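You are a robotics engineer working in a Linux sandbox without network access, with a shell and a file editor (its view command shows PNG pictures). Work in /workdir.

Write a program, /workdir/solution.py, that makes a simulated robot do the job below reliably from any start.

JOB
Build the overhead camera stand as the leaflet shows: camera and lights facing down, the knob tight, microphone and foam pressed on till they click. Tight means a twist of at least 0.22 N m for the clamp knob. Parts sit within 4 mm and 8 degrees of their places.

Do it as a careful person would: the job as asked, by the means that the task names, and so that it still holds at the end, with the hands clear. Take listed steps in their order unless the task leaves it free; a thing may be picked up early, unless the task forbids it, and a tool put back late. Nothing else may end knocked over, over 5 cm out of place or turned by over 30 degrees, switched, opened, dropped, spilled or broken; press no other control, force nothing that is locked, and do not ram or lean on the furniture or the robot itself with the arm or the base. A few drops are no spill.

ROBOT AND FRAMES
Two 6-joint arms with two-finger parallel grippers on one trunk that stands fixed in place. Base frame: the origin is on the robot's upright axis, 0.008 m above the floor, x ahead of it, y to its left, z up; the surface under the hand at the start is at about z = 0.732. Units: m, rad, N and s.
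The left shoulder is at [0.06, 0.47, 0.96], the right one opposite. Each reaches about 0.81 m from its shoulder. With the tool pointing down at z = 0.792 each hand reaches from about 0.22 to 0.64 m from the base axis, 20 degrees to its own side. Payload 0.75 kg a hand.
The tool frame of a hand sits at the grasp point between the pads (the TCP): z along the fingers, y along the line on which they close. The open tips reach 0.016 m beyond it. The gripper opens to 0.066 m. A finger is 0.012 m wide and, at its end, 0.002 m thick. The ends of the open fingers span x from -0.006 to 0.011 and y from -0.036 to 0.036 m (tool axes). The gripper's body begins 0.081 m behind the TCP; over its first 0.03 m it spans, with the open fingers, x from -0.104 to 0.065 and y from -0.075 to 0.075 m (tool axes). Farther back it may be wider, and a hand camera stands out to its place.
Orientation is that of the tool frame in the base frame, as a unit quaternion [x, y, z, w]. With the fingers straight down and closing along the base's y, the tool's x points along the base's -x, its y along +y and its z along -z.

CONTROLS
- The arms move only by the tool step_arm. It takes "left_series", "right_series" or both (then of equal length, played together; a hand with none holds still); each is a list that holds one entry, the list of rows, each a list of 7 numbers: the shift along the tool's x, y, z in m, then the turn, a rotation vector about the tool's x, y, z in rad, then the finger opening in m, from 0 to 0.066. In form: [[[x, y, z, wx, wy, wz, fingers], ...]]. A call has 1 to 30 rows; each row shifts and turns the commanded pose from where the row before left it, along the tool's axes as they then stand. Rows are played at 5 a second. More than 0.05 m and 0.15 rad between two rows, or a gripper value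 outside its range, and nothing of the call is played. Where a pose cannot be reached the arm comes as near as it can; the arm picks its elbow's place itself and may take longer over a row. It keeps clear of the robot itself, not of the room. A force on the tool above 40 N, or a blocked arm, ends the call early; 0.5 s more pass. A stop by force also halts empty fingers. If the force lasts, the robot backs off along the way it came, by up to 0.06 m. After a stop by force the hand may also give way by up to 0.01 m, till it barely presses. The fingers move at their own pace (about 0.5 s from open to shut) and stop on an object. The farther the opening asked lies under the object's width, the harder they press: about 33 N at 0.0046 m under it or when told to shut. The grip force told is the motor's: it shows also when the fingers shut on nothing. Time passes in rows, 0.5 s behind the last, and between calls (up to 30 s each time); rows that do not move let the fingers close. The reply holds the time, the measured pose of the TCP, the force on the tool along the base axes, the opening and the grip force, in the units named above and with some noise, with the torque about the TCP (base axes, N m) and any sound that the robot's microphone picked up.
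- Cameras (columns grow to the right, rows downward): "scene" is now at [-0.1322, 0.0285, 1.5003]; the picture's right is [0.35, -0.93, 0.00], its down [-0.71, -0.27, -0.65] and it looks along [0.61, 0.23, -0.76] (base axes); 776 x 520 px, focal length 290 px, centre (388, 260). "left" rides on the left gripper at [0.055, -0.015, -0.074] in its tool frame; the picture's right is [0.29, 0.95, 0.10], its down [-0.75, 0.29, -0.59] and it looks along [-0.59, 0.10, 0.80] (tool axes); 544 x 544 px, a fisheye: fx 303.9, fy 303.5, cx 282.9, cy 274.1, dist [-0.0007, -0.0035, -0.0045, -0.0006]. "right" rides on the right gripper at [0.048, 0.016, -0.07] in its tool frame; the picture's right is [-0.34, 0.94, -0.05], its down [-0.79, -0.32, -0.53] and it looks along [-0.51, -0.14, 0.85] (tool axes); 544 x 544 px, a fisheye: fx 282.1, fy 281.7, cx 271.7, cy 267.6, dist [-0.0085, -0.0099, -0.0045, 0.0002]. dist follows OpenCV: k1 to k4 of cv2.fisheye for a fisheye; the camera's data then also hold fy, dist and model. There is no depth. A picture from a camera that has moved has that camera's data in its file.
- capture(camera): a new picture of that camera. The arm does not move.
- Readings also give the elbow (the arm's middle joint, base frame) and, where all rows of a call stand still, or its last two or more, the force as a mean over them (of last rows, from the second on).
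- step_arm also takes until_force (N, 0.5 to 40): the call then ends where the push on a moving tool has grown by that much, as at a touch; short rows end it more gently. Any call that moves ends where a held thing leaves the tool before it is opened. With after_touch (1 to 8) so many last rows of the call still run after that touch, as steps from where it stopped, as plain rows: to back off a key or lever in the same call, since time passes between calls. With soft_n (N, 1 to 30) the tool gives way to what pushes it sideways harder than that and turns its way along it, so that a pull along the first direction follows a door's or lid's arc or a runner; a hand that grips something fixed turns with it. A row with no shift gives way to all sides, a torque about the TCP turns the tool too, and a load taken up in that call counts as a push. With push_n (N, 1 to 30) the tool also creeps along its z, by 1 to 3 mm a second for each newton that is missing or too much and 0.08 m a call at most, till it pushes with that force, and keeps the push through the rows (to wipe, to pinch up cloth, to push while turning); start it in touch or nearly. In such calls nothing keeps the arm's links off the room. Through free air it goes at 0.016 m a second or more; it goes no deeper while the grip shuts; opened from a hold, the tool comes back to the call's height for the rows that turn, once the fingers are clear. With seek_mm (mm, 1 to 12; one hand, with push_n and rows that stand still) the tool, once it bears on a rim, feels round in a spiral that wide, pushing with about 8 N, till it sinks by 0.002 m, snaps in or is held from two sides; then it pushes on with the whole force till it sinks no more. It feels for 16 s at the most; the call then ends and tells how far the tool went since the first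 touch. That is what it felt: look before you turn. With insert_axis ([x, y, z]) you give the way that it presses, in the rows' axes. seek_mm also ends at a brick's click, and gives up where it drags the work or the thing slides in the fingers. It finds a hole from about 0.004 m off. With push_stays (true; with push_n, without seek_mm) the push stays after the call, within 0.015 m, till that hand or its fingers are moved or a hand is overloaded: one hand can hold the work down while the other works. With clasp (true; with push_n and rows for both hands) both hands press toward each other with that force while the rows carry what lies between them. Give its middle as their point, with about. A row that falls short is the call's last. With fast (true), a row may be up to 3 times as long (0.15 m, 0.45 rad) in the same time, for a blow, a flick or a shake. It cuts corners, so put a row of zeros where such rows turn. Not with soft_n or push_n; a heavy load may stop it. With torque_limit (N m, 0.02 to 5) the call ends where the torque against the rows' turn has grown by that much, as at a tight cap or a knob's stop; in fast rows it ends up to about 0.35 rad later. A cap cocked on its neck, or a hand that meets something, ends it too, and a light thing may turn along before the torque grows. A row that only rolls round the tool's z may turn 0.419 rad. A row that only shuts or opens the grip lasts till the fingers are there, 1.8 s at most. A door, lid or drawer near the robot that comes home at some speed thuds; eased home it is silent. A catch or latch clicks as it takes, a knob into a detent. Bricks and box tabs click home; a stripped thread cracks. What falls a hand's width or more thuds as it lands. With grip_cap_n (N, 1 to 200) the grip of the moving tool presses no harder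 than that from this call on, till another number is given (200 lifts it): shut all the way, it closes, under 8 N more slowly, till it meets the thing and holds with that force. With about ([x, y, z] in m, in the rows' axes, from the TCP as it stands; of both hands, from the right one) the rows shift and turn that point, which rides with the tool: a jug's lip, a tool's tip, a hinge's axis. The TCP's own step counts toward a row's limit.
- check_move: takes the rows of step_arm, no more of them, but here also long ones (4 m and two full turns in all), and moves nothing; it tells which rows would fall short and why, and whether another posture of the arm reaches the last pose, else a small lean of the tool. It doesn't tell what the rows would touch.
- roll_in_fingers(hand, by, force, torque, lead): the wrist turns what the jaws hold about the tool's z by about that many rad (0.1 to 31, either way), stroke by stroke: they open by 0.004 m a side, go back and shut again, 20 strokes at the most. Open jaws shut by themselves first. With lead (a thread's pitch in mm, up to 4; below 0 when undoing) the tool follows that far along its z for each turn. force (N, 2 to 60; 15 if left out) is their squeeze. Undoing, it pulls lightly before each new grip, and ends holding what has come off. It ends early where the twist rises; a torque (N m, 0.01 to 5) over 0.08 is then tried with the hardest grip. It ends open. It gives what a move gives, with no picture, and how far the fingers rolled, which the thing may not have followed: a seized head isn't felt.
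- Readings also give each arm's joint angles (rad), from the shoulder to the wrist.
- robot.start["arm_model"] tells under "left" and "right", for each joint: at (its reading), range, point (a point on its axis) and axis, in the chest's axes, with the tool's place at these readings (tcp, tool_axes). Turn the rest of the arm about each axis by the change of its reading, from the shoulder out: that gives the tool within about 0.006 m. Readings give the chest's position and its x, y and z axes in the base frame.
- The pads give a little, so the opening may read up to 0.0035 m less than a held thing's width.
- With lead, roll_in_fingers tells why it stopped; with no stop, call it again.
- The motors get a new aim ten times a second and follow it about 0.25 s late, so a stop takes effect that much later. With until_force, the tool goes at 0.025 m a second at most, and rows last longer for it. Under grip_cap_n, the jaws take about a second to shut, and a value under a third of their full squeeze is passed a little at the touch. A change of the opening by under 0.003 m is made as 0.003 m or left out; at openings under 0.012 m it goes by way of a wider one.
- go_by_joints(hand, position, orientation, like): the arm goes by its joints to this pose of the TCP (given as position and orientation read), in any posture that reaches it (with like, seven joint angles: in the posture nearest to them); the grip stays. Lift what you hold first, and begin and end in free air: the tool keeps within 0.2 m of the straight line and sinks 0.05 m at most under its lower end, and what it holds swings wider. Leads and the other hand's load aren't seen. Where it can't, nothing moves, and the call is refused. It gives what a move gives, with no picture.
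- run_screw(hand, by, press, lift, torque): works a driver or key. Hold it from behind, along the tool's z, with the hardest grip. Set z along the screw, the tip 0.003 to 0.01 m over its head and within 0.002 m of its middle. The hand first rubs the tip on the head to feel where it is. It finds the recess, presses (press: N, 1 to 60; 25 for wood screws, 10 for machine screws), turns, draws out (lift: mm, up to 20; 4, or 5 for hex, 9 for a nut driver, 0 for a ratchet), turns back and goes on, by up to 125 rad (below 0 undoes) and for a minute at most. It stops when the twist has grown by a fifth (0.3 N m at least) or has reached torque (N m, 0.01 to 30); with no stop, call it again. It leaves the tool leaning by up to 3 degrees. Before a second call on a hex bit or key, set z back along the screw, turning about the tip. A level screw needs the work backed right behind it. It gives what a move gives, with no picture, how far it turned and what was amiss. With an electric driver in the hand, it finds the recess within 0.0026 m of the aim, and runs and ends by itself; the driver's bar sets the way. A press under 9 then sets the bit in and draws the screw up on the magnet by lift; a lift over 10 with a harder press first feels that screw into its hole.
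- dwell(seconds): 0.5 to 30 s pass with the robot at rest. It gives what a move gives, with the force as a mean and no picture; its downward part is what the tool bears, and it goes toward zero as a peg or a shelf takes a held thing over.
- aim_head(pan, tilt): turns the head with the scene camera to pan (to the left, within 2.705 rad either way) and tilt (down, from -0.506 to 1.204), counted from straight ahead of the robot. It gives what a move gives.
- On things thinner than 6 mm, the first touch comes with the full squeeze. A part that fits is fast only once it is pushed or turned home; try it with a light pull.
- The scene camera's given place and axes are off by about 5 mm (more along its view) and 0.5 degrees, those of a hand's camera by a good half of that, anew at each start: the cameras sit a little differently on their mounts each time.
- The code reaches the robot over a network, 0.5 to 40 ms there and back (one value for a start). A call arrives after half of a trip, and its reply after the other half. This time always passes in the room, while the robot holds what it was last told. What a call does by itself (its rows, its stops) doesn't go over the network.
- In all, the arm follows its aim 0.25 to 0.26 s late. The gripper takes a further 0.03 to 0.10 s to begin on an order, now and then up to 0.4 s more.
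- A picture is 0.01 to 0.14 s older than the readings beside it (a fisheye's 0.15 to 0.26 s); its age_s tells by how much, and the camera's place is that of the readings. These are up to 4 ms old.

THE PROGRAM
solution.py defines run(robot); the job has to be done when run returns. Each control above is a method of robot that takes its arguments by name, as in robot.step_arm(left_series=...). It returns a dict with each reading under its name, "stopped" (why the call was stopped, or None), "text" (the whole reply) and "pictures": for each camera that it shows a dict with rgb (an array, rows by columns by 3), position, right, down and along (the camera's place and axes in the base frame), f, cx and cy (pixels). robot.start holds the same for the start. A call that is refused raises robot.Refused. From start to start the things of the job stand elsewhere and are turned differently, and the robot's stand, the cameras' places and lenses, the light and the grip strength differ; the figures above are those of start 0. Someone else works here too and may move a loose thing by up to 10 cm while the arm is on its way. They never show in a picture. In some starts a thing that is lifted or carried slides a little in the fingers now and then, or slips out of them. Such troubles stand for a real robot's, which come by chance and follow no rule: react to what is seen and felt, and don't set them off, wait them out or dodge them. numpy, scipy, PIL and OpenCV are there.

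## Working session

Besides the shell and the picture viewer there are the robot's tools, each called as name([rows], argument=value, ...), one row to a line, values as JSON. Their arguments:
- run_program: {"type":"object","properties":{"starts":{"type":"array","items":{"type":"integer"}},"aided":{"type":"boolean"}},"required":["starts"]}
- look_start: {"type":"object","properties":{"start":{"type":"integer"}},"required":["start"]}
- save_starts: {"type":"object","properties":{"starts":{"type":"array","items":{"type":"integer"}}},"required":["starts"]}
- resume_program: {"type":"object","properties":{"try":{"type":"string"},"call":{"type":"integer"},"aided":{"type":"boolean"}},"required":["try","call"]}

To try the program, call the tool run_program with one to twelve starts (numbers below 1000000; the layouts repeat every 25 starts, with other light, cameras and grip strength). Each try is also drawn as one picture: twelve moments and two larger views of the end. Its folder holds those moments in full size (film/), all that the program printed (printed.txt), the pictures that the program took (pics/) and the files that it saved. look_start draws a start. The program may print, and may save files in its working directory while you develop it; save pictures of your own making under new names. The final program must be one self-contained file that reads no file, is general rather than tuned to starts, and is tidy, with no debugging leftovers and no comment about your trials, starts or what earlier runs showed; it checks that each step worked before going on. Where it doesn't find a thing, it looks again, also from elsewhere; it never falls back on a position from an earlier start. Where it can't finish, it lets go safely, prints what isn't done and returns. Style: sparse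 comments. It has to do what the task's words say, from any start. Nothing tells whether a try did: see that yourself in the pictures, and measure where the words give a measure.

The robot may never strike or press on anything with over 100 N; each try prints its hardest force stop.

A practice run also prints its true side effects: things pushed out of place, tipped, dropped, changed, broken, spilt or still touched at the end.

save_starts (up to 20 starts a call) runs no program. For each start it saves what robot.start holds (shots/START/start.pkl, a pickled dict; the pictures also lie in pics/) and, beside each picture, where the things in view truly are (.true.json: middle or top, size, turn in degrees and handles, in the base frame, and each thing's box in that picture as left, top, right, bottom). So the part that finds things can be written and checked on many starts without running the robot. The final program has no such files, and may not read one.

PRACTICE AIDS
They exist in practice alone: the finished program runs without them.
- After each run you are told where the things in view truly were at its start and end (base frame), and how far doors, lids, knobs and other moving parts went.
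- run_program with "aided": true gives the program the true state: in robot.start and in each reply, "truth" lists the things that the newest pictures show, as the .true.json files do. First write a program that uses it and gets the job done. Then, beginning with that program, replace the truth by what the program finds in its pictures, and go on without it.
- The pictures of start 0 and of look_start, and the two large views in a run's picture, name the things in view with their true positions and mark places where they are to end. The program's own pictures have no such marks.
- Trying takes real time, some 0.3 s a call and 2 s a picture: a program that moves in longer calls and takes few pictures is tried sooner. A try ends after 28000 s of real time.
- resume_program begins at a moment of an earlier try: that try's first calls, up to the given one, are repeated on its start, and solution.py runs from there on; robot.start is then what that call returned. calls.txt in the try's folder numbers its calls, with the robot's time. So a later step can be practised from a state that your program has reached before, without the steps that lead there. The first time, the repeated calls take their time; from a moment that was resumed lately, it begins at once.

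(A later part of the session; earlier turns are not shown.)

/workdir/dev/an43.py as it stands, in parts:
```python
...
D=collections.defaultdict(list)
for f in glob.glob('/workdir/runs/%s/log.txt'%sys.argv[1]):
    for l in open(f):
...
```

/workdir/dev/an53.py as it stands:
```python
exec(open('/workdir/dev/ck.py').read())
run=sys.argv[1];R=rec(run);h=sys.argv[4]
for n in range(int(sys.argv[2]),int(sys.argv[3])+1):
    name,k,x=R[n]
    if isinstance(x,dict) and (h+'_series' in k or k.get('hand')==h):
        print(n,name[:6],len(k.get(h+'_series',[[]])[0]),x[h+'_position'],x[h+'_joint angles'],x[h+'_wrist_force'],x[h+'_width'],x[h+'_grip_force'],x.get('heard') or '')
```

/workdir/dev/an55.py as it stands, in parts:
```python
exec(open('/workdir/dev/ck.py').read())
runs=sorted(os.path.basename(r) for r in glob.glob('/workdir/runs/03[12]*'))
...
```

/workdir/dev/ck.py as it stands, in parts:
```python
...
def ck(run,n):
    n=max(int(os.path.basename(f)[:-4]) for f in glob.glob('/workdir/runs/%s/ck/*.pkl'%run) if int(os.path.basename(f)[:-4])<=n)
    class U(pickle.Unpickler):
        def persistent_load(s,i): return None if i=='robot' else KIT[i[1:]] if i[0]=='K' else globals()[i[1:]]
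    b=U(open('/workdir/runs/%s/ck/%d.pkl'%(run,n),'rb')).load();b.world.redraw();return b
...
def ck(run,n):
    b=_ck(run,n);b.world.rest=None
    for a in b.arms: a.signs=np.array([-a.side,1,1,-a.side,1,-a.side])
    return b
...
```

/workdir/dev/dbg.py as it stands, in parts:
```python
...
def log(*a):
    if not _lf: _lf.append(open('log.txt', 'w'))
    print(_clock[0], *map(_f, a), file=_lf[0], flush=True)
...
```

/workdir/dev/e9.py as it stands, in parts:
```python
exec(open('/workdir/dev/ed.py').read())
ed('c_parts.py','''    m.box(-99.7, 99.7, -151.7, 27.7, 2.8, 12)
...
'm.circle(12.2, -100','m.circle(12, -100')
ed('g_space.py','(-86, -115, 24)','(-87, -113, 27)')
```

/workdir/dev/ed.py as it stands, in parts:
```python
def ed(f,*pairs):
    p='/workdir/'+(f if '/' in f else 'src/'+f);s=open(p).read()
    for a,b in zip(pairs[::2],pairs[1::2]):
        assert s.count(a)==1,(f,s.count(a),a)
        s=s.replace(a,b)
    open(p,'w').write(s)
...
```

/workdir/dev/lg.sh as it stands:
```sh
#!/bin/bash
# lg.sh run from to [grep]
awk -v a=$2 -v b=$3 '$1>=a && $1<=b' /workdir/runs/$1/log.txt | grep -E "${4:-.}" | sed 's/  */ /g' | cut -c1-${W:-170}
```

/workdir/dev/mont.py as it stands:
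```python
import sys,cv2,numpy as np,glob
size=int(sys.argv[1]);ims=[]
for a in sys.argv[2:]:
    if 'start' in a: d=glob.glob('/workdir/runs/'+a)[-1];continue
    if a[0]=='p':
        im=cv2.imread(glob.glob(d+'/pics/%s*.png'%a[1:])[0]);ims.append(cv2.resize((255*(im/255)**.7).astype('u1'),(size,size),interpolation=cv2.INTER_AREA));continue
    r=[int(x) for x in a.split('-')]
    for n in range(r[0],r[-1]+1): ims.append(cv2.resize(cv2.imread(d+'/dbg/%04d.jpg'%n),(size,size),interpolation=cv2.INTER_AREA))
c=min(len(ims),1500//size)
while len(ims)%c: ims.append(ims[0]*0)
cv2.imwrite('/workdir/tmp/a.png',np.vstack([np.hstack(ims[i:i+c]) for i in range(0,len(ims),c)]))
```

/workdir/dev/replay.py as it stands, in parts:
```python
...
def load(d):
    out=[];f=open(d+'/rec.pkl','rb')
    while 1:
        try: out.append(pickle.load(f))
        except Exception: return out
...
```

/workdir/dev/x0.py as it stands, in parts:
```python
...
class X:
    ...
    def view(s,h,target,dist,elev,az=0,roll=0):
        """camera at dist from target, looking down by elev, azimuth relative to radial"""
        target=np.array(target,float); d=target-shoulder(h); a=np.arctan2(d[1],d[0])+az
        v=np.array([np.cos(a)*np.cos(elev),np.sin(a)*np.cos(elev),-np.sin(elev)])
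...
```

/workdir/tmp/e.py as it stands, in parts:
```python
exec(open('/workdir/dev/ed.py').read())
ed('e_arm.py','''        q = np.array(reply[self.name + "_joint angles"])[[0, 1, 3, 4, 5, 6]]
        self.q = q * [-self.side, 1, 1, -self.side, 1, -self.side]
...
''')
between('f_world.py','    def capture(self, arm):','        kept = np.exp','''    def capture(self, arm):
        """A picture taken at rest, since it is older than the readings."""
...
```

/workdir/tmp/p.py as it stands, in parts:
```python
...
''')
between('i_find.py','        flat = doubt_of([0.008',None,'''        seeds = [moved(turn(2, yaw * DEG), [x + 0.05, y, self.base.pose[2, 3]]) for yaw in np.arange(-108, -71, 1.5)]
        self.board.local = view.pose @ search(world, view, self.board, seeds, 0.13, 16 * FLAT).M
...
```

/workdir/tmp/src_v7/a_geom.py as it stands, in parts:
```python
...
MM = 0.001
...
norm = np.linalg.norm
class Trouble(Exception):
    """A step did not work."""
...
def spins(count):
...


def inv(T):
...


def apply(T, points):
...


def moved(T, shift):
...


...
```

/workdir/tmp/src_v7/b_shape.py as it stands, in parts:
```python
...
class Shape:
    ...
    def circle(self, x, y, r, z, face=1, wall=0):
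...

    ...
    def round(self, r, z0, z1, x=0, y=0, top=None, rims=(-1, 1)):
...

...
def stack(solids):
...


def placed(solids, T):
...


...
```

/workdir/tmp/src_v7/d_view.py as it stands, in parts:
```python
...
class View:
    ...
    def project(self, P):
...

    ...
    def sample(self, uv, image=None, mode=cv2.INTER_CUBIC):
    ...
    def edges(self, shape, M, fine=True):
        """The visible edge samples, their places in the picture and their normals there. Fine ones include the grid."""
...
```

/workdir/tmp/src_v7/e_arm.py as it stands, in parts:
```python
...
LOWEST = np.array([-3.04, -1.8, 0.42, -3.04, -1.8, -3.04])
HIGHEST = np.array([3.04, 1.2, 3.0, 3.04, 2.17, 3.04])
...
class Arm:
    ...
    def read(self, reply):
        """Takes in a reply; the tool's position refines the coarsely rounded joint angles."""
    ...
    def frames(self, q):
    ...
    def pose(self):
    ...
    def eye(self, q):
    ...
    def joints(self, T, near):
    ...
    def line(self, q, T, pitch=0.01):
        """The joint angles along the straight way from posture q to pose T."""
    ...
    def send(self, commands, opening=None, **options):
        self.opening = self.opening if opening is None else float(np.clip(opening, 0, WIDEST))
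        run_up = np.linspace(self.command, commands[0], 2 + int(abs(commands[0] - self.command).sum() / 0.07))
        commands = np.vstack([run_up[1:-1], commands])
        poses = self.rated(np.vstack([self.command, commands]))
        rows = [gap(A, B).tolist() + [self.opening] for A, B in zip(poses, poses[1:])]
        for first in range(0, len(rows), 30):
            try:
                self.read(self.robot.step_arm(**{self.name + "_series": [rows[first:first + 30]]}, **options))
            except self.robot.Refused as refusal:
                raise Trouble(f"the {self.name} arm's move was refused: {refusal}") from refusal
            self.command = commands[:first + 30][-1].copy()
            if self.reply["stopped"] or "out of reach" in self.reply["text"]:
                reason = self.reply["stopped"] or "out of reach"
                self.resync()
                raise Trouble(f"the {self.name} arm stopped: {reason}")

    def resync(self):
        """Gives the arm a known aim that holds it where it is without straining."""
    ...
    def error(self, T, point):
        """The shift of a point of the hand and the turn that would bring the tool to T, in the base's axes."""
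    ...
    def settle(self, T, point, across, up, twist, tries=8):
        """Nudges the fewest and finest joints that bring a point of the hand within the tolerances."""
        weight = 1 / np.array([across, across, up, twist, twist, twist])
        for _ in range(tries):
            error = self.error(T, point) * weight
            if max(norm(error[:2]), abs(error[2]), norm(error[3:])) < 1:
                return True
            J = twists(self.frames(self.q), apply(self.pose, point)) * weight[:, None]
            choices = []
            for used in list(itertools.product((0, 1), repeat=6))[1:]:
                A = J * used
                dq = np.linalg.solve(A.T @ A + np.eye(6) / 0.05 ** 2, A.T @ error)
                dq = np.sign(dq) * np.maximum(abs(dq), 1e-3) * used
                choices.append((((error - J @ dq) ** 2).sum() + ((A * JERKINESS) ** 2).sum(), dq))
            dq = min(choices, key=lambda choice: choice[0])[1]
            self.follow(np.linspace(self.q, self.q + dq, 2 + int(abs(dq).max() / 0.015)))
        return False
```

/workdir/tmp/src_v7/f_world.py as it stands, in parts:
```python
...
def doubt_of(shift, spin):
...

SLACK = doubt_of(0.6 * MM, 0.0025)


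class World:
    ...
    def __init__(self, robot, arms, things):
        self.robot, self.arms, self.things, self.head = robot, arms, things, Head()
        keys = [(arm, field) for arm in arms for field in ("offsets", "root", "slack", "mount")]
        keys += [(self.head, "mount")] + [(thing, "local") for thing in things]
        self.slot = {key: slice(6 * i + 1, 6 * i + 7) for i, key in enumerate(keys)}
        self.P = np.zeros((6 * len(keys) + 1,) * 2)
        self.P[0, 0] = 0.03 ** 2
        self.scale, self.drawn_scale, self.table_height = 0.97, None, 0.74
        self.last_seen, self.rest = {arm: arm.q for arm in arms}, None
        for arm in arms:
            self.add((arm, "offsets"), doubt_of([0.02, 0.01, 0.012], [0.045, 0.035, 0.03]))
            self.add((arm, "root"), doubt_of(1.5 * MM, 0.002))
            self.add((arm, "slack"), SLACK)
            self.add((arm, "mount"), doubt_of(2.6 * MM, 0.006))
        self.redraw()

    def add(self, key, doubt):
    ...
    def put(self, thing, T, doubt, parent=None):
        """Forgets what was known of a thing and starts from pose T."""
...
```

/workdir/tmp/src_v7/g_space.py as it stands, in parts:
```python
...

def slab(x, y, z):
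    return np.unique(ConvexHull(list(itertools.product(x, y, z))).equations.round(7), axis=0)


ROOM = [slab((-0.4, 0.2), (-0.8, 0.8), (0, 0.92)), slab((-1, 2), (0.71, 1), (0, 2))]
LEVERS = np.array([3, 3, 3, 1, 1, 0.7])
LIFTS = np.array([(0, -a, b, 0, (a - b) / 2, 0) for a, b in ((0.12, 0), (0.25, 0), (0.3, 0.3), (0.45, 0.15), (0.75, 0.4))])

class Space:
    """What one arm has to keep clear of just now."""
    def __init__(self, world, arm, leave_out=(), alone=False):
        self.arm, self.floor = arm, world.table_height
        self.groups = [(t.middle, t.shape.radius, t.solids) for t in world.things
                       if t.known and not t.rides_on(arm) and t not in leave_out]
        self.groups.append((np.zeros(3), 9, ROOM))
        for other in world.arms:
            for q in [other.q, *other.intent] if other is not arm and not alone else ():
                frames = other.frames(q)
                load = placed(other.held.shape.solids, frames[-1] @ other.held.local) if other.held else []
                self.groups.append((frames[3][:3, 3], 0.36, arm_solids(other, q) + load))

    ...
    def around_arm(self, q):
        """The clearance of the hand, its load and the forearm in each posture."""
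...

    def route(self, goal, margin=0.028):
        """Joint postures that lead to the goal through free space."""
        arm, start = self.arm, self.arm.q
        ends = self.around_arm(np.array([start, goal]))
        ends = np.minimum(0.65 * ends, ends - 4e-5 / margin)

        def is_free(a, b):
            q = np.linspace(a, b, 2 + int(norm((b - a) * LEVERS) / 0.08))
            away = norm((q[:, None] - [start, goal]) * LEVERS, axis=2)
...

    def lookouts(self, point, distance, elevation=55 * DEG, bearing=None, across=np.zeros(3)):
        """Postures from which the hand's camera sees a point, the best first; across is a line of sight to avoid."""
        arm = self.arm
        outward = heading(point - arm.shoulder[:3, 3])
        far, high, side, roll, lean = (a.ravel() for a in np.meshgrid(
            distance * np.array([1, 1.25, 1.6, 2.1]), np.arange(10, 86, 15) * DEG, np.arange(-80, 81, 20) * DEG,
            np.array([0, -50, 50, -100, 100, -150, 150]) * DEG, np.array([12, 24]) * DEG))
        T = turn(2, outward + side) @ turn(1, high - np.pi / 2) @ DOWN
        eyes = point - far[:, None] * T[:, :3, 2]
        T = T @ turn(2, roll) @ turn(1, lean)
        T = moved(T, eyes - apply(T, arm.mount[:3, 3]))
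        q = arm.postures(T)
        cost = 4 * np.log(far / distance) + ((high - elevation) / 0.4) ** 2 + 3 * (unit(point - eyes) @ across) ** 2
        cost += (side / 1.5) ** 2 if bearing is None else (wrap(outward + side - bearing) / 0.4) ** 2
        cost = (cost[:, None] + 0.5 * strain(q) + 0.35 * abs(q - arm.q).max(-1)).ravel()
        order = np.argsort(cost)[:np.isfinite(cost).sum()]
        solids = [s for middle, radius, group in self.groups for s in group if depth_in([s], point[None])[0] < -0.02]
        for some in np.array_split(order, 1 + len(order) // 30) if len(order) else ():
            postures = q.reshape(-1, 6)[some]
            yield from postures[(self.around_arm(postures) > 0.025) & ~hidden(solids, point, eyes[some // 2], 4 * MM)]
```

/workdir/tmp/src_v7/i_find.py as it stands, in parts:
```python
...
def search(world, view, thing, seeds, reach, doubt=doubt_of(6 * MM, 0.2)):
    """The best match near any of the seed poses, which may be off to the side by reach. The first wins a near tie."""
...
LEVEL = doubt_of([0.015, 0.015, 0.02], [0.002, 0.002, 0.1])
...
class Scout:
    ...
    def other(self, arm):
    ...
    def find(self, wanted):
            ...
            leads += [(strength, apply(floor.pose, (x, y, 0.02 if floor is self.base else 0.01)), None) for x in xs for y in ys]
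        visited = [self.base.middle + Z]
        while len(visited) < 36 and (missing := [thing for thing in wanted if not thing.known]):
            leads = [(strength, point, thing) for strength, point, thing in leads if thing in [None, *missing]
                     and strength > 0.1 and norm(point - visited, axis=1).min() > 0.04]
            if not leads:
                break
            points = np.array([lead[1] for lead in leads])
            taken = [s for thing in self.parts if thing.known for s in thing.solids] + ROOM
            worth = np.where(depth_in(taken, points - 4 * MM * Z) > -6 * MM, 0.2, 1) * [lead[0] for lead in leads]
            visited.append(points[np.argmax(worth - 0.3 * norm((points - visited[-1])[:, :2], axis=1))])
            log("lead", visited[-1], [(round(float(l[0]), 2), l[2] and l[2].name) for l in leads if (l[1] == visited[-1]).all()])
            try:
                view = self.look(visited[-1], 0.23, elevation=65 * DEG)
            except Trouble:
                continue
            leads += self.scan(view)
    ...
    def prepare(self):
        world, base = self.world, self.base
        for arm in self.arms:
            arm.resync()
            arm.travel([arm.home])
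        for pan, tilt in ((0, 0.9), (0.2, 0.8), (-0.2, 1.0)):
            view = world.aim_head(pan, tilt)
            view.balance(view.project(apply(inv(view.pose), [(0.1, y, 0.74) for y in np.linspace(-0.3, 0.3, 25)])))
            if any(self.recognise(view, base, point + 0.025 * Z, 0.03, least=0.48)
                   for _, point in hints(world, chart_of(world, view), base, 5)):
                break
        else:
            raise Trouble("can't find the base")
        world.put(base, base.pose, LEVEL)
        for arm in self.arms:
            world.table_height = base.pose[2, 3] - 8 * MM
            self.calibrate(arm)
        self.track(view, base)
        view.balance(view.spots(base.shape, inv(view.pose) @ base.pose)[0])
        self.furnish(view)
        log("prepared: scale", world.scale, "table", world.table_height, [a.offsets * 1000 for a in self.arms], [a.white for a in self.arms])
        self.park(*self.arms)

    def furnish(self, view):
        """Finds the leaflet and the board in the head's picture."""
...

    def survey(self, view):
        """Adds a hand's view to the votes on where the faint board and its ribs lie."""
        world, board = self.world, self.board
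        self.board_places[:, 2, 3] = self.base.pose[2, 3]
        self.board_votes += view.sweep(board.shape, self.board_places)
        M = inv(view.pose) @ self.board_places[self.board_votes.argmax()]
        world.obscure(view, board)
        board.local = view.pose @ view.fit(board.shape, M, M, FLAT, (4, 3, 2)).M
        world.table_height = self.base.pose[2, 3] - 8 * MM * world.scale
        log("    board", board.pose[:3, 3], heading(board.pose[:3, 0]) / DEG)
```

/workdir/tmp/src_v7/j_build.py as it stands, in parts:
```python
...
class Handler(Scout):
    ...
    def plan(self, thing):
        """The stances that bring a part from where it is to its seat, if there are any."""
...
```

```bash
cd /workdir && python3 - <<'E'
import glob,re,numpy as np
v=[]
for f in glob.glob('runs/03[12]*/log.txt'):
    for l in open(f):
        m=re.search(r'at part \[(.*?)\]',l)
        if m:
            e=np.array(m[1].split(),float);v.append((round(np.linalg.norm(e[:3]),1),round(np.linalg.norm(e[3:])),f[5:-8],l.split()[0]))
v.sort();print(len(v),[tuple(map(str,x)) for x in v[-12:]])
E
W=170 dev/lg.sh 032_start120 65 470 | grep -E "post|lead|TROUBLE|EVENT|closed" | head -90
```

```text
388 [('2.7', '7', '031_start79', '528'), ('2.8', '5', '032_start106', '1259'), ('2.9', '2', '032_start113', '128'), ('2.9', '13', '031_start79', '1413'), ('3.2', '12', '031_start86', '1038'), ('3.3', '7', '032_start106', '425'), ('4.2', '9', '031_start98', '92'), ('4.4', '16', '031_start98', '492'), ('4.8', '11', '032_start121', '855'), ('5.7', '9', '032_start110', '1157'), ('6.2', '10', '032_start109', '1170'), ('6.4', '18', '031_start89', '90')]
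65 see 45 l post track ok 0.70 n166 s1 [0.9 1.0 -0.0 0.2 -4.1 -3.9]
65 ===== post t 106 cpu 21
71 see 57 r post recognise foot 7 ok 0.67 n233 s0 [-1.1 -0.8 -0.0 1.5 -6.2 19.2]
75 see 62 r post track ok 0.67 n209 s1 [0.4 0.4 -0.1 -0.3 0.7 4.1]
75 see 63 r post dispute 0.01 ok 0.68 n206 s0 [-0.2 -0.1 -0.0 0.3 -2.1 4.7]
75 plan post ((right [0.622 0.064 0.754] lean 34 w 27 5.2) (right [0.514 0.049 0.767] lean 33 w 27 1.7) (right [0.514 0.049 0.767] lean 27 w 20 2) (right [0.548 -0.030 0.
81 see 64 r post track ok 0.67 n243 s2 [1.4 0.4 2.0 -2.3 4.8 -18.3]
84 see 65 r post track ok 0.67 n243 s0 [-0.0 -0.0 0.1 0.9 0.9 -2.7]
90 r closed 26.93 F [0.800 0.200 -0.200] w 0.0 
90 TROUBLE the fingers didn't close well on the post
94 ===== post t 150 cpu 25
99 see 68 r post recognise foot 6 ok 0.71 n211 s0 [-1.4 -11.1 -3.2 89.8 -2.6 5.7]
103 see 71 r post track ok 0.60 n254 s2 [0.4 0.4 -0.4 1.5 -2.3 -0.5]
103 see 72 r post dispute 0.00 ok 0.62 n254 s0 [-0.3 -0.1 -0.2 1.4 -3.1 -0.7]
103 plan post ((left [0.623 0.066 0.753] lean 37 w 27 7.4) (left [0.373 0.288 0.754] lean 37 w 27 1.5) (left [0.373 0.288 0.754] lean 27 w 20 2) (left [0.548 -0.030 0.757
110 see 73 l post track ok 0.59 n225 s2 [1.2 1.3 -1.2 4.0 -6.0 -4.6]
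113 see 74 l post track ok 0.58 n218 s0 [0.3 0.0 -0.1 -2.6 3.4 -1.8]
118 l closed 26.93 F [-1.6 1.2 4.3] w 20.0 
121 see 75 l post track BAD 0.27 n148 s4 [-2.1 0.7 -0.2 7.4 -66.4 -1.2]
121 see 76 l post rival BAD 0.41 n107 s0 [-4.9 -2.9 6.7 -24.5 -28.6 387.7]
121 plan post ((left [0.514 0.049 0.767] lean 37 w 27 1.5) (right [0.514 0.049 0.767] lean 30 w 20 2.5) (right [0.548 -0.030 0.757] lean 60 w 20 3.6))
122 EVENT thud stopped in row 18 (left hand): the held thing left the tool; the commanded pose is now the measured one
123 TROUBLE the left arm stopped: stopped in row 18 (left hand): the held thing left the tool; the commanded pose is now the measured one
126 ===== post t 197 cpu 30
131 lead [0.448 -0.025 0.757] ((0.7 post))
135 see 79 r post recognise foot -18 BAD 0.45 n178 s0 
135 see 80 r post recognise foot -21 BAD 0.56 n180 s0 
135 see 81 r post recognise foot -3 BAD 0.45 n145 s0 
135 lead [0.641 -0.041 0.757] ((0.7 post))
139 see 87 r post recognise foot -2 BAD 0.39 n218 s0 
139 lead [0.605 0.036 0.755] ((0.64 post))
145 see 92 l post recognise foot -13 BAD 0.39 n94 s0 
145 see 93 l post recognise foot -15 BAD 0.53 n91 s0 
145 lead [0.731 -0.174 0.755] ((0.47 post))
151 see 98 r post recognise foot -19 BAD 0.49 n91 s0 
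151 lead [0.549 -0.042 0.755] ((0.42 None))
155 see 104 r post recognise foot -21 BAD 0.34 n102 s0 
155 see 105 r post recognise foot -1 BAD 0.41 n150 s0 
155 see 106 r post recognise foot -38 BAD 0.61 n116 s0 
155 lead [0.585 0.226 0.755] ((0.42 None))
161 see 115 l post recognise foot -1 BAD 0.42 n192 s0 
161 see 116 l post recognise foot -9 BAD 0.42 n74 s0 
161 see 118 l post recognise foot 1 BAD 0.20 n186 s0 
161 lead [0.767 0.135 0.755] ((0.36 post))
165 see 121 l post recognise foot -28 BAD 0.39 n210 s0 
165 lead [0.749 -0.018 0.755] ((0.36 post))
171 see 126 r post recognise foot 2 BAD 0.33 n116 s0 
171 see 127 r post recognise foot 9 BAD 0.50 n132 s0 
171 lead [0.512 -0.309 0.755] ((0.42 None))
175 see 132 r post recognise foot 10 BAD 0.15 n226 s0 
175 lead [0.452 -0.336 0.755] ((0.42 post))
179 see 137 r post recognise foot 5 BAD 0.15 n129 s0 
179 lead [0.308 -0.243 0.755] ((0.35 post))
183 see 142 r post recognise foot -12 BAD 0.33 n227 s0 
183 lead [0.435 -0.072 0.765] ((0.34 None))
187 see 145 r post recognise foot -11 BAD 0.50 n197 s0 
187 see 146 r post recognise foot 23 BAD 0.46 n169 s0 
187 lead [0.505 -0.077 0.765] ((0.34 None))
191 see 150 r post recognise foot -12 BAD 0.42 n181 s0 
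191 see 151 r post recognise foot -14 BAD 0.44 n130 s0 
191 see 152 r post recognise foot 23 BAD 0.45 n179 s0 
191 lead [0.587 -0.141 0.755] ((0.36 post))
195 see 157 r post recognise foot 5 BAD 0.38 n144 s0 
195 see 158 r post recognise foot 9 BAD 0.39 n227 s0 
195 lead [0.512 0.023 0.765] ((0.34 None))
201 see 165 l post recognise foot 11 BAD 0.40 n158 s0 
201 see 166 l post recognise foot -20 BAD 0.57 n222 s0 
201 see 167 l post recognise foot -3 BAD 0.42 n147 s0 
201 see 168 l post recognise foot -4 BAD 0.56 n139 s0 
201 lead [0.569 0.069 0.755] ((0.43 post))
205 see 175 l post recognise foot 1 BAD 0.31 n199 s0 
205 lead [0.743 -0.108 0.755] ((0.4 post))
211 see 180 r post recognise foot -17 BAD 0.35 n247 s0 
211 lead [0.290 -0.339 0.755] ((0.43 post))
215 see 183 r post recognise foot 0 BAD 0.32 n172 s0 
215 lead [0.346 -0.418 0.755] ((0.3 None))
219 see 186 r post recognise foot 7 BAD 0.21 n149 s0 
219 lead [0.587 -0.258 0.755] ((0.31 post))
223 see 192 r post recognise foot -18 BAD 0.37 n207 s0 
223 see 193 r post recognise foot 4 BAD 0.23 n212 s0 
223 lead [0.669 -0.200 0.755] ((0.3 None))
227 see 199 r post recognise foot -32 BAD 0.36 n165 s0 
227 lead [0.605 -0.006 0.755] ((0.31 post))
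231 see 204 r post recognise foot -9 BAD 0.47 n127 s0 
231 see 205 r post recognise foot 14 BAD 0.32 n129 s0 
231 lead [0.442 0.027 0.765] ((0.34 None))
237 see 211 l post recognise foot -4 BAD 0.39 n179 s0 
237 see 212 l post recognise foot -22 BAD 0.29 n119 s0 
237 see 213 l post recognise foot 7 BAD 0.37 n229 s0 
237 see 214 l post recognise foot 1 BAD 0.41 n151 s0 
```

```bash
cd /workdir && python3 dev/mont.py 300 032_start120 65 74 75 76 80 146 166 168 211 93; for x in "031_start89 84 95" "032_start109 1162 1175" "032_start110 1150 1161" "032_start121 848 860" "031_start98 485 497" "031_start98 85 97"; do W=150 dev/lg.sh $x "at part|closed|in hand|plan"; done;  W=150 dev/lg.sh 032_start109 1145 1160 plan; python3 dev/an53.py 032_start109 1163 1171 right;  python3 dev/an53.py 032_start110 1151 1158 right; W=170 dev/lg.sh 032_start120 400 470 "post.*ok|plan"
```

```text
90 l at part [-4.5 0.6 -4.5 -3.5 17.9 0.2] F [7.9 -3.2 -2.5] w 33.0 
91 l closed 19.49 F [-0.900 -0.300 0.000] w 18.9 
94 in hand vs plan [-2.1 -1.5 -0.7 -11.1 -20.0 3.0]
94 plan post ((left [0.475 0.080 0.768] lean 54 w 19 2.9))
1170 r at part [-0.8 -2.1 -5.8 6.0 1.3 -7.7] F [-0.500 0.100 0.500] w 51.7 
1171 r closed 37.4 F [-1.3 -3.8 0.1] w 34.2 
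1174 in hand vs plan [1.5 1.1 -6.2 -8.8 -2.4 -5.1]
1174 plan first light ((right [0.445 -0.076 0.905] lean 44 w 37 1.9))
1157 r at part [-3.6 -1.7 -4.1 -5.6 7.1 -0.7] F [7.2 3.9 -1.8] w 36.5 
1158 r closed 22.76 F [7.9 3.5 -0.2] w 14.4 
1161 in hand vs plan [-3.5 -0.8 -3.1 -2.4 8.1 -1.7]
1161 plan foam ((right [0.433 -0.040 0.966] lean 14 w 23 0.4))
855 l at part [-3.8 1.4 -2.5 -5.0 -8.4 4.7] F [-1.1 4.8 14.9] w 47.3 
856 l closed 36.52 F [3.2 2.8 14.9] w 33.3 
859 in hand vs plan [-1.6 -1.5 -0.2 14.1 -11.5 4.5]
859 plan weight ((left [0.496 0.086 0.943] lean 39 w 37 1.7))
492 l at part [-1.8 1.5 -3.7 11.2 10.7 3.2] F [7.4 -5.8 -1.8] w 46.7 
493 l closed 32.91 F [6.3 -5.6 0.1] w 30.2 
496 in hand vs plan [-2.8 -0.5 -2.8 -15.0 0.8 -71.5]
496 plan knob ((left [0.449 0.006 0.959] lean 82 w 33 7.2))
92 r at part [0.8 0.4 4.1 6.9 -6.4 -0.7] F [-5.9 -4.3 0.3] w 34.0 
93 r closed 19.69 F [-6.5 -4.9 2.5] w 19.0 
96 in hand vs plan [1.6 -0.4 -1.7 -3.0 18.1 4.3]
96 plan post ((right [0.412 -0.116 0.761] lean 14 w 20 3.2) (right [0.412 -0.116 0.761] lean 30 w 20 2.2) (right [0.450 0.006 0.751] lean 60 w 20 3.8)
1154 plan first light ((right [0.424 0.162 0.756] lean 45 w 37 4.5) (right [0.445 -0.076 0.905] lean 45 w 37 2))
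1163 step_a 5 [0.4002, 0.1477, 0.8035] [1.126, 1.045, 0.0, 0.925, -0.506, 0.435, -2.442] [-1.6, -5.5, 2.1] 0.0517 0.0 
1166 step_a 5 [0.4098, 0.1593, 0.7871] [1.121, 1.154, 0.0, 0.759, -0.447, 0.487, -2.517] [-2.7, -6.8, 1.7] 0.0517 0.1 
1167 step_a 2 [0.4118, 0.1598, 0.7905] [1.119, 1.155, 0.0, 0.749, -0.456, 0.496, -2.51] [0.5, 0.5, 0.4] 0.0517 0.1 
1168 step_a 3 [0.4104, 0.159, 0.7901] [1.119, 1.154, 0.0, 0.744, -0.431, 0.51, -2.531] [-2.7, -4.5, 0.5] 0.0517 0.1 
1169 step_a 2 [0.4102, 0.1604, 0.7897] [1.119, 1.157, 0.0, 0.742, -0.431, 0.503, -2.532] [-2.2, -3.0, 1.7] 0.0517 0.0 
1170 step_a 2 [0.4113, 0.1615, 0.7946] [1.119, 1.157, 0.0, 0.728, -0.428, 0.515, -2.55] [-0.5, 0.1, 0.5] 0.0517 0.1 
1171 step_a 2 [0.412, 0.161, 0.7948] [1.119, 1.157, 0.0, 0.728, -0.433, 0.518, -2.546] [-1.3, -3.8, 0.1] 0.0342 32.4 
1153 step_a 5 [0.6204, -0.184, 0.7736] [0.482, 1.059, 0.0, 0.812, -0.038, 1.009, -2.873] [-6.5, -2.6, 1.5] 0.0365 0.0 
1154 step_a 2 [0.621, -0.1836, 0.7742] [0.482, 1.059, 0.0, 0.808, -0.038, 1.009, -2.873] [-2.7, -0.8, -0.2] 0.0365 0.2 
1155 step_a 2 [0.6224, -0.1829, 0.7775] [0.482, 1.059, 0.0, 0.799, -0.037, 1.014, -2.876] [-6.5, -2.5, 0.5] 0.0365 0.0 
1156 step_a 2 [0.6217, -0.1826, 0.7733] [0.482, 1.066, 0.0, 0.798, -0.033, 1.011, -2.878] [-4.3, -1.8, 0.9] 0.0365 0.0 
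1157 step_a 2 [0.6249, -0.1815, 0.7788] [0.482, 1.066, 0.0, 0.782, -0.037, 1.018, -2.876] [7.2, 3.9, -1.8] 0.0365 0.1 
1158 step_a 2 [0.6247, -0.1823, 0.7777] [0.482, 1.065, 0.0, 0.787, -0.04, 1.014, -2.876] [7.9, 3.5, -0.2] 0.0144 33.1 
431 see 472 l post recognise foot 9 ok 0.66 n86 s0 
435 see 477 l post recognise foot -9 ok 0.49 n161 s0 [21.6 -3.3 -11.3 11.9 388.0 30.5]
```

View /workdir/tmp/a.png

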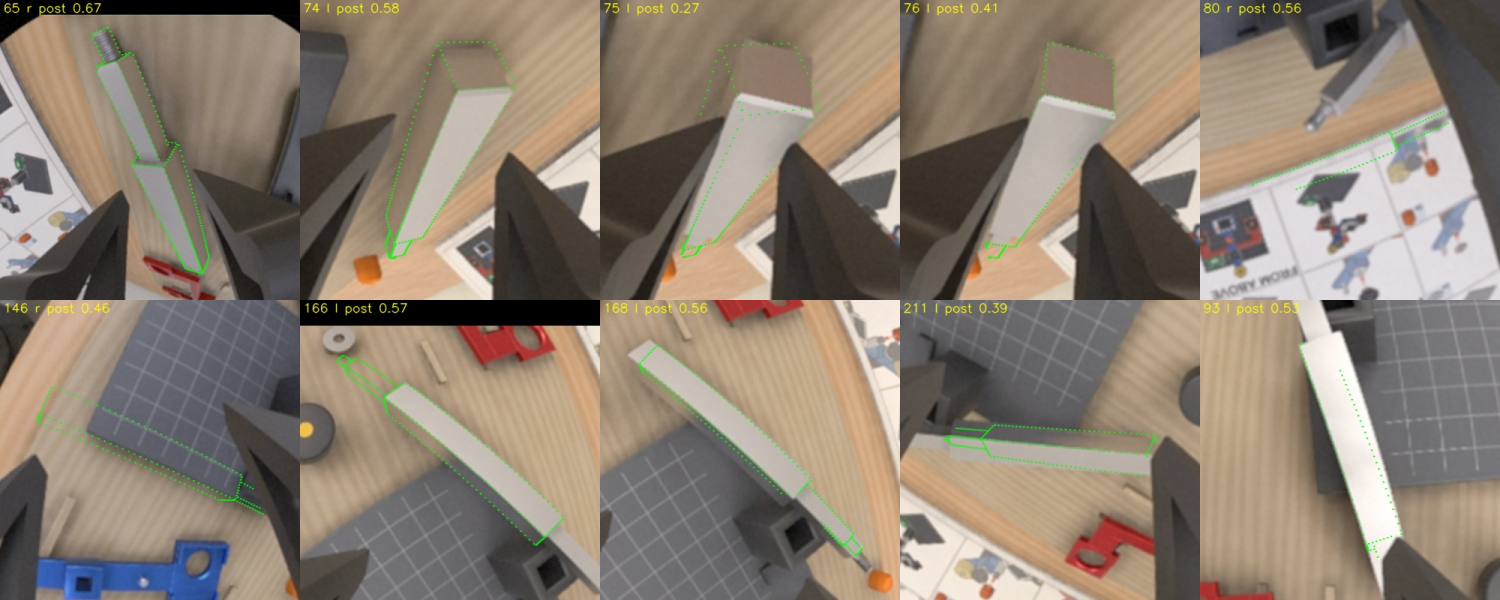

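```bash
cd /workdir && cat > tmp/e1.py <<'E'
exec(open('/workdir/dev/ed.py').read())
# wall
ed('f_world.py','''SLACK = doubt_of(0.6 * MM, 0.0025)
''','''def slab(x, y, z):
    return np.unique(ConvexHull(list(itertools.product(x, y, z))).equations.round(7), axis=0)


SLACK = doubt_of(0.6 * MM, 0.0025)
DECK = slab((-0.4, 0.2), (-0.8, 0.8), (0, 0.92))
''','''        self.last_seen, self.rest = {arm: arm.q for arm in arms}, None
''','''        self.last_seen, self.rest = {arm: arm.q for arm in arms}, None
        self.board, self.room = things[0], [DECK, slab((-1, 2), (0.57, 1), (0, 2))]
''')
between('g_space.py','def slab(','LEVERS =','')
ed('g_space.py','9, ROOM))','9, world.room))','self.arm, self.floor = arm, world.table_height','self.arm, self.floor, self.board = arm, world.table_height, world.board')
ed('i_find.py','for s in thing.solids] + ROOM','for s in thing.solids] + self.world.room',
'''        self.furnish(view)
''','''        self.furnish(view)
        self.find_wall(view)
''','''    def survey(self''','''    def find_wall(self, view):
        """Takes the line where the wood ends, left of the board, for the foot of a wall."""
        xs = np.arange(-0.46, -0.72, -0.004)
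        strip = np.stack(np.meshgrid(xs, np.linspace(-0.12, 0.2, 30), -0.008), -1)[:, :, 0]
        rgb = np.log(view.sample(view.project(apply(inv(view.pose) @ self.board.pose, strip))).clip(1))
        warmth = np.median(rgb[..., 0] - rgb[..., 2], 0)
        end = xs[(warmth[:-4] - warmth[4:]).argmax()]
        end = min(end, apply(inv(self.board.pose), np.array([0.35, 0.55, 0.75]))[0])
        self.world.room = [DECK, *placed([slab((-2, end), (-2, 2), (-1, 2))], self.board.pose)]
        log("wall", end, xs[(warmth[:-4] - warmth[4:]).argmax()], apply(self.board.pose, np.array([end, 0, 0])))

    def survey(self''')
ed('e_arm.py','''            if self.reply["stopped"] or "out of reach" in self.reply["text"]:
                reason = self.reply["stopped"] or "out of reach"
                self.resync()
''','''            remarks = [remark for remark in ("out of reach", "leant on something") if remark in self.reply["text"]]
            if reason := self.reply["stopped"] or ", ".join(remarks):
                self.resync()
''','''            if max(norm(error[:2]), abs(error[2]), norm(error[3:])) < 1:
                return True
''','''            if max(norm(error[:2]), abs(error[2]), norm(error[3:])) < 1 or self.force[2] > 9:
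                return self.force[2] <= 9
''')
# careful carrying
between('g_space.py','    def route(self','    def lookouts(','''    def load(self, q):
        return apply(self.arm.frames(q)[-1] @ self.arm.held.local, self.arm.held.shape.middle)

    def hazard(self, q):
        """How bad a fall of the load would be: worse from higher up, and much worse near the table's edge."""
        _, inward, height = apply(inv(self.board.pose), self.load(q).reshape(-1, 3)).T
        height, to_edge = np.maximum(height, 0.02), np.maximum(inward + 0.2, 0)
        return (height * (8 + 120 * np.exp(-to_edge / (0.6 * height)))).reshape(q.shape[:-1])

    def waypoints(self, start, goal, cramped):
        """Postures that a way between two others may pass."""
        arm = self.arm
        for q in (start, goal):
            T = arm.frames(q)[-1]
            backed = [arm.joints(moved(T, up * Z - back * T[:3, 2]), q)
                      for back, up in ((0.04, 0), (0.09, 0), (0.15, 0), (0, 0.04), (0, 0.1), (0.05, 0.05),
                                       (0.08, 0.08 * T[2, 2]), (0.16, 0.12 * T[2, 2]))]
            yield from backed + [p + lift for p in (q, backed[1]) for lift in LIFTS]
            for far, up in ((0.04, 0.002), (0.08, 0.01), (0.12, 0.04), (0.12, 0.15)) if cramped else ():
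                yield from (arm.joints(moved(T, far * side + up * Z), q) for side in spins(12)[:, :3, 0])
        for between in np.linspace(start, goal, 5)[1:-1]:
            yield from [*between + LIFTS, np.r_[arm.home[:3], between[3:]]]
        if arm.held:
            a, b = self.load(np.array([start, goal]))
            low = self.floor + 0.06 + 0.5 * arm.held.shape.radius
            along = [(q, [*(point + inward * self.board.pose[:3, 1])[:2], low + up]) for point in np.linspace(a, b, 4)[:3]
                     for q in np.linspace(start, goal, 4) for inward, up in ((0, 0), (0.1, 0), (0.06, 0.05))]
            around = [(goal, [*(b + far * side)[:2], z]) for side in spins(8)[:, :3, 0]
                      for far, z in ((0.07, low), (0.14, low), (0.08, b[2] + 0.015))]
            yield from (arm.joints(moved(arm.frames(q)[-1], point - self.load(q)), q) for q, point in along + around)

    def route(self, goal, margin=0.028):
        """Joint postures that lead to the goal through free space, and keep a load low and over the table."""
        start = self.arm.q
        ends = self.around_arm(np.array([start, goal]))
        ends = np.minimum(0.65 * ends, ends - 4e-5 / margin)

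        def free(q):
            away = norm((q[:, None] - [start, goal]) * LEVERS, axis=2)
            return self.around_arm(q) > np.minimum((ends + 1.5 * margin * np.maximum(away - 0.25, 0)).min(1), margin)

        stops = np.clip(list(self.waypoints(start, goal, margin < 0.02)), LOWEST + 0.05, HIGHEST - 0.05)
        stops = np.vstack([start, goal, stops[free(stops)]])
        costs = lengths = norm((stops[:, None] - stops) * LEVERS, axis=2)
        if self.arm.held:
            hazards = self.hazard(0.75 * stops[:, None] + 0.25 * stops)
            costs = lengths * (1 + (hazards + hazards.T) / 2)
        costs = costs + (0.8 if self.arm.held else 0.3) * (1 - np.eye(len(stops)))
        remaining = (costs + (costs + (costs + costs[1]).min(1)).min(1)).min(1)
        queue, reached = [(0, 0, [0, 0])], set()
        while queue:
            _, gone, way = heapq.heappop(queue)
            a, b = way[-2:]
            if b in reached or not free(np.linspace(stops[a], stops[b], 2 + int(lengths[a, b] / 0.08))).all():
                continue
            if b == 1:
                return stops[way[2:]]
            reached.add(b)
            for i, cost in enumerate(gone + costs[b]):
                heapq.heappush(queue, (cost + remaining[i], cost, way + [i]))
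        if margin > 0.005:
            return self.route(goal, margin / 2.5)
        raise Trouble(f"no free way for the {self.arm.name} arm")

''')
E
python3 tmp/e1.py; cat > dev/an57.py <<'E'
# routes for held parts in recorded runs: hazard old vs new
exec(open('/workdir/dev/ck.py').read())
old={};exec(compile(''.join(open(f).read() for f in sorted(glob.glob('/workdir/tmp/src_v7/[a-z]_*.py'))),'old','exec'),old)
oroute=old['Space'].route
class O(Space): route=oroute
def stats(sp,stops):
    S=np.vstack([sp.arm.q,stops]);L=norm(np.diff(S,axis=0)*LEVERS,axis=1);q=np.vstack([np.linspace(a,b,2+int(l/.05)) for a,b,l in zip(S,S[1:],L)])
    P=apply(inv(sp.board.pose),sp.load(q));h=sp.hazard(q)
    return h.mean()*L.sum(),'n%d L%.1f haz%.0f max%.0f (h%.0f e%.0f) hmax%.0f c%.0f'%(len(stops),L.sum(),h.mean()*L.sum(),h.max(),P[h.argmax(),2]*100,P[h.argmax(),1]*100+20,P[:,2].max()*100,np.median(sp.around_arm(q))*1000)
tot=np.zeros(3)
for run in sys.argv[1:]:
    for f in sorted(glob.glob('/workdir/runs/%s/ck/*.pkl'%run),key=lambda f:int(os.path.basename(f)[:-4])):
        n=int(os.path.basename(f)[:-4]);b=ck(run,n);w=b.world;w.board=b.board;w.room=[DECK]
        name=[l.split('===== ')[1].split(' t ')[0] for l in open('/workdir/runs/%s/log.txt'%run) if l.startswith('%d ====='%n)][0]
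        t=b.things.get(name)
        if t is None or not t.known or t.parent is not None: continue
        P=b.plan(t)
        if len(P)<2: continue
        a=P[0].arm;b.other(a).q=b.other(a).home;T=moved(P[0].T,P[0].hover*Z)@P[0].grasp.T;a.q=a.joints(T,P[0].q);a.width=P[0].grasp.width
        w.put(t,a.pose@inv(P[0].grasp.T),LEVEL,a);goal=a.joints(moved(P[1].T,(P[1].place.rise+P[1].hover)*Z)@P[0].grasp.T,P[1].q)
        try:
            o=stats(Space(w,a),O(w,a).route(goal));t0=time.time();r=Space(w,a).route(goal);dt=time.time()-t0;nw=stats(Space(w,a),r);tot+=[o[0],nw[0],dt]
            print(run[9:],n,name[:5],o[1],'=>',nw[1],'%.1fs'%dt,flush=True)
        except Exception as e: print(run,n,name,repr(e))
print(tot)
E
(python3 dev/an57.py 032_start119 > tmp/p0.txt 2>&1 & python3 dev/an57.py 032_start121 032_start113 > tmp/p1.txt 2>&1; wait; cat tmp/p0.txt tmp/p1.txt)
```

```text
119 59 post n2 L3.1 haz16 max11 (h27 e21) hmax27 c62 => n3 L3.2 haz10 max8 (h23 e21) hmax23 c33 0.5s
119 138 yoke n3 L4.8 haz25 max11 (h24 e15) hmax24 c42 => n4 L5.3 haz12 max4 (h11 e11) hmax11 c33 11.8s
119 177 yoke n3 L6.8 haz116 max26 (h36 e13) hmax36 c50 => n5 L6.5 haz90 max22 (h25 e6) hmax31 c40 7.0s
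119 315 space n3 L4.7 haz66 max23 (h28 e7) hmax30 c47 => n4 L4.9 haz61 max23 (h28 e7) hmax28 c42 2.2s
119 384 boom n2 L3.5 haz10 max8 (h23 e21) hmax23 c55 => n3 L3.0 haz2 max1 (h10 e20) hmax10 c30 0.6s
119 423 boom n3 L4.2 haz43 max17 (h32 e19) hmax32 c43 => n4 L4.9 haz20 max19 (h33 e17) hmax33 c40 2.5s
119 498 washe n3 L4.6 haz32 max11 (h27 e22) hmax27 c49 => n3 L5.3 haz19 max9 (h25 e21) hmax26 c44 0.8s
119 556 knob n2 L3.2 haz13 max10 (h25 e21) hmax25 c52 => n2 L3.2 haz13 max10 (h25 e21) hmax25 c52 0.5s
119 956 batte n2 L1.4 haz1 max1 (h11 e29) hmax11 c40 => n2 L1.4 haz1 max1 (h7 e26) hmax7 c28 0.1s
119 1135 weigh n4 L2.9 haz26 max15 (h19 e6) hmax27 c26 => n5 L3.1 haz25 max15 (h19 e6) hmax27 c22 4.7s
119 1204 camer n3 L3.7 haz43 max22 (h31 e12) hmax31 c49 => n3 L3.9 haz34 max22 (h31 e12) hmax31 c54 2.2s
119 1265 first n3 L2.9 haz4 max4 (h10 e9) hmax11 c33 => n3 L3.9 haz2 max1 (h5 e8) hmax6 c34 0.7s
119 1384 first n3 L5.6 haz118 max39 (h35 e3) hmax35 c39 => n5 L5.1 haz64 max20 (h27 e9) hmax27 c23 22.9s
[513.69 352.67  56.48]
121 69 post n2 L3.0 haz12 max6 (h20 e20) hmax21 c58 => n3 L2.8 haz8 max6 (h19 e20) hmax19 c36 0.5s
121 191 yoke n2 L4.5 haz32 max16 (h33 e22) hmax33 c53 => n3 L5.7 haz28 max20 (h32 e15) hmax32 c60 4.5s
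121 266 space n2 L1.8 haz7 max10 (h25 e20) hmax25 c34 => n2 L1.8 haz7 max10 (h25 e20) hmax25 c34 0.2s
121 332 boom n3 L4.2 haz41 max16 (h29 e16) hmax29 c46 => n3 L4.9 haz33 max14 (h27 e17) hmax27 c46 5.3s
121 395 washe n3 L4.2 haz34 max16 (h31 e19) hmax31 c45 => n4 L5.0 haz19 max10 (h25 e20) hmax26 c40 0.9s
121 489 knob n3 L5.9 haz43 max14 (h31 e21) hmax31 c62 => n4 L7.1 haz19 max11 (h26 e20) hmax27 c43 0.6s
121 744 batte n3 L2.1 haz2 max3 (h7 e5) hmax7 c13 => n3 L1.9 haz1 max1 (h7 e15) hmax7 c14 2.0s
032_start121 819 weight Trouble('no free way for the left arm')
121 833 weigh n3 L6.5 haz39 max9 (h16 e10) hmax25 c12 => n5 L6.9 haz8 max8 (h25 e25) hmax25 c19 4.9s
121 890 camer n2 L4.4 haz4 max2 (h14 e26) hmax14 c51 => n3 L4.3 haz2 max1 (h8 e23) hmax8 c39 0.5s
121 929 camer n2 L3.1 haz33 max22 (h31 e12) hmax31 c53 => n3 L3.6 haz27 max19 (h27 e10) hmax27 c53 1.2s
121 988 first n3 L7.0 haz72 max20 (h31 e14) hmax31 c57 => n5 L8.2 haz58 max31 (h34 e8) hmax34 c45 7.0s
121 1051 secon n3 L2.6 haz22 max14 (h21 e9) hmax21 c25 => n4 L3.1 haz15 max11 (h21 e13) hmax21 c35 0.6s
113 105 post n2 L3.4 haz12 max7 (h20 e18) hmax20 c44 => n2 L3.7 haz10 max7 (h20 e18) hmax21 c39 0.3s
113 210 yoke n3 L3.5 haz68 max29 (h34 e9) hmax34 c44 => n4 L3.8 haz66 max29 (h34 e9) hmax34 c35 2.7s
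113 278 space n3 L3.6 haz36 max20 (h32 e16) hmax32 c56 => n5 L4.7 haz17 max15 (h30 e18) hmax30 c37 0.6s
113 434 boom n3 L3.8 haz37 max18 (h31 e15) hmax31 c49 => n3 L3.8 haz35 max15 (h29 e16) hmax29 c43 2.5s
113 499 washe n3 L4.6 haz43 max18 (h33 e19) hmax33 c62 => n3 L4.4 haz15 max12 (h26 e18) hmax27 c41 0.2s
113 558 knob n3 L4.5 haz31 max13 (h28 e19) hmax28 c24 => n4 L4.8 haz17 max12 (h26 e18) hmax27 c30 1.2s
113 929 batte n1 L1.2 haz0 max0 (h4 e18) hmax4 c13 => n2 L2.7 haz1 max1 (h7 e37) hmax7 c34 0.2s
113 992 weigh n3 L3.3 haz9 max9 (h26 e24) hmax26 c22 => n4 L3.3 haz8 max9 (h26 e24) hmax26 c15 1.2s
113 1061 camer n3 L3.6 haz39 max21 (h31 e13) hmax31 c50 => n3 L3.8 haz33 max23 (h28 e9) hmax28 c51 2.1s
113 1120 first n4 L5.5 haz64 max20 (h27 e10) hmax32 c44 => n4 L5.5 haz64 max20 (h27 e10) hmax32 c44 4.0s
113 1178 secon n2 L4.6 haz36 max16 (h28 e14) hmax28 c62 => n4 L5.9 haz17 max12 (h20 e11) hmax22 c35 0.9s
113 1194 secon n2 L4.6 haz36 max17 (h28 e14) hmax28 c62 => n4 L6.0 haz16 max12 (h20 e11) hmax22 c36 0.8s
113 1208 secon n2 L3.8 haz17 max12 (h20 e11) hmax24 c55 => n3 L4.0 haz17 max16 (h24 e11) hmax24 c45 1.0s
113 1290 micro n4 L5.3 haz52 max23 (h31 e11) hmax31 c41 => n4 L5.1 haz31 max24 (h34 e13) hmax34 c37 1.4s
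113 1353 foam n2 L5.7 haz58 max21 (h33 e15) hmax33 c54 => n3 L6.1 haz27 max17 (h28 e13) hmax29 c55 0.3s
[880.04 599.98  47.85]
```

```bash
cd /workdir && python3 - <<'E'
s=open('dev/an57.py').read()
s=s.replace("    return h.mean()*L.sum(),","    PATHS.append(P)\n    return h.mean()*L.sum(),").replace("tot=np.zeros(3)","tot=np.zeros(3);PATHS=[];IM=[]")
s=s.replace("            print(run[9:]","""            im=np.full((300,370,3),255,'u1');top=lambda p:(int(185+p[0]*420),int(210-p[1]*420));side=lambda p:(int(185+p[0]*420),int(135-p[2]*370))
            for x in w.things[2:]:
                if x.known and x is not t:
                    for p in apply(inv(b.board.pose)@x.pose,x.shape.edges[::3,:3]): cv2.circle(im,top(p),0,(150,150,150));cv2.circle(im,side(p),0,(150,150,150))
            for P_,c in zip(PATHS[-2:],((0,0,255),(0,160,0))):
                for f_ in (top,side): cv2.polylines(im,[np.array([f_(p) for p in P_])],False,c,1,cv2.LINE_AA)
            cv2.line(im,top((-1,-.2)),top((1,-.2)),0);cv2.putText(im,'%s %d %s'%(run[9:],n,name),(4,14),0,.45,0);IM.append(im)
            print(run[9:]""")
s=s.replace("if t is None or","if t is None or not re.search(os.environ.get('ONLY','.'),name) or").replace("old={}","import re;old={}")
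s+="pickle.dump(IM,open('/workdir/tmp/im_%s.pkl'%os.environ.get('TAG','0'),'wb'))\n"
open('dev/an57.py','w').write(s)
open('dev/r57.sh','w').write('''cd /workdir; (TAG=0 python3 dev/an57.py $1 > tmp/p0.txt 2>&1 & TAG=1 python3 dev/an57.py $2 > tmp/p1.txt 2>&1; wait; tail -qn${N:-1} tmp/p0.txt tmp/p1.txt)
python3 -c "
import pickle,cv2,numpy as np
I=sum((pickle.load(open('tmp/im_%d.pkl'%k,'rb')) for k in (0,1)),[])[:16]
while len(I)%4:I.append(I[0]*0)
cv2.imwrite('tmp/a.png',np.vstack([np.hstack(I[i:i+4]) for i in range(0,len(I),4)]))"
''')
E
ONLY="light|weight|camera|micro" bash dev/r57.sh "032_start119 032_start122" "032_start121 032_start109"
```

```text
[551.   400.29  50.99]
[411.04 257.49  55.09]
```

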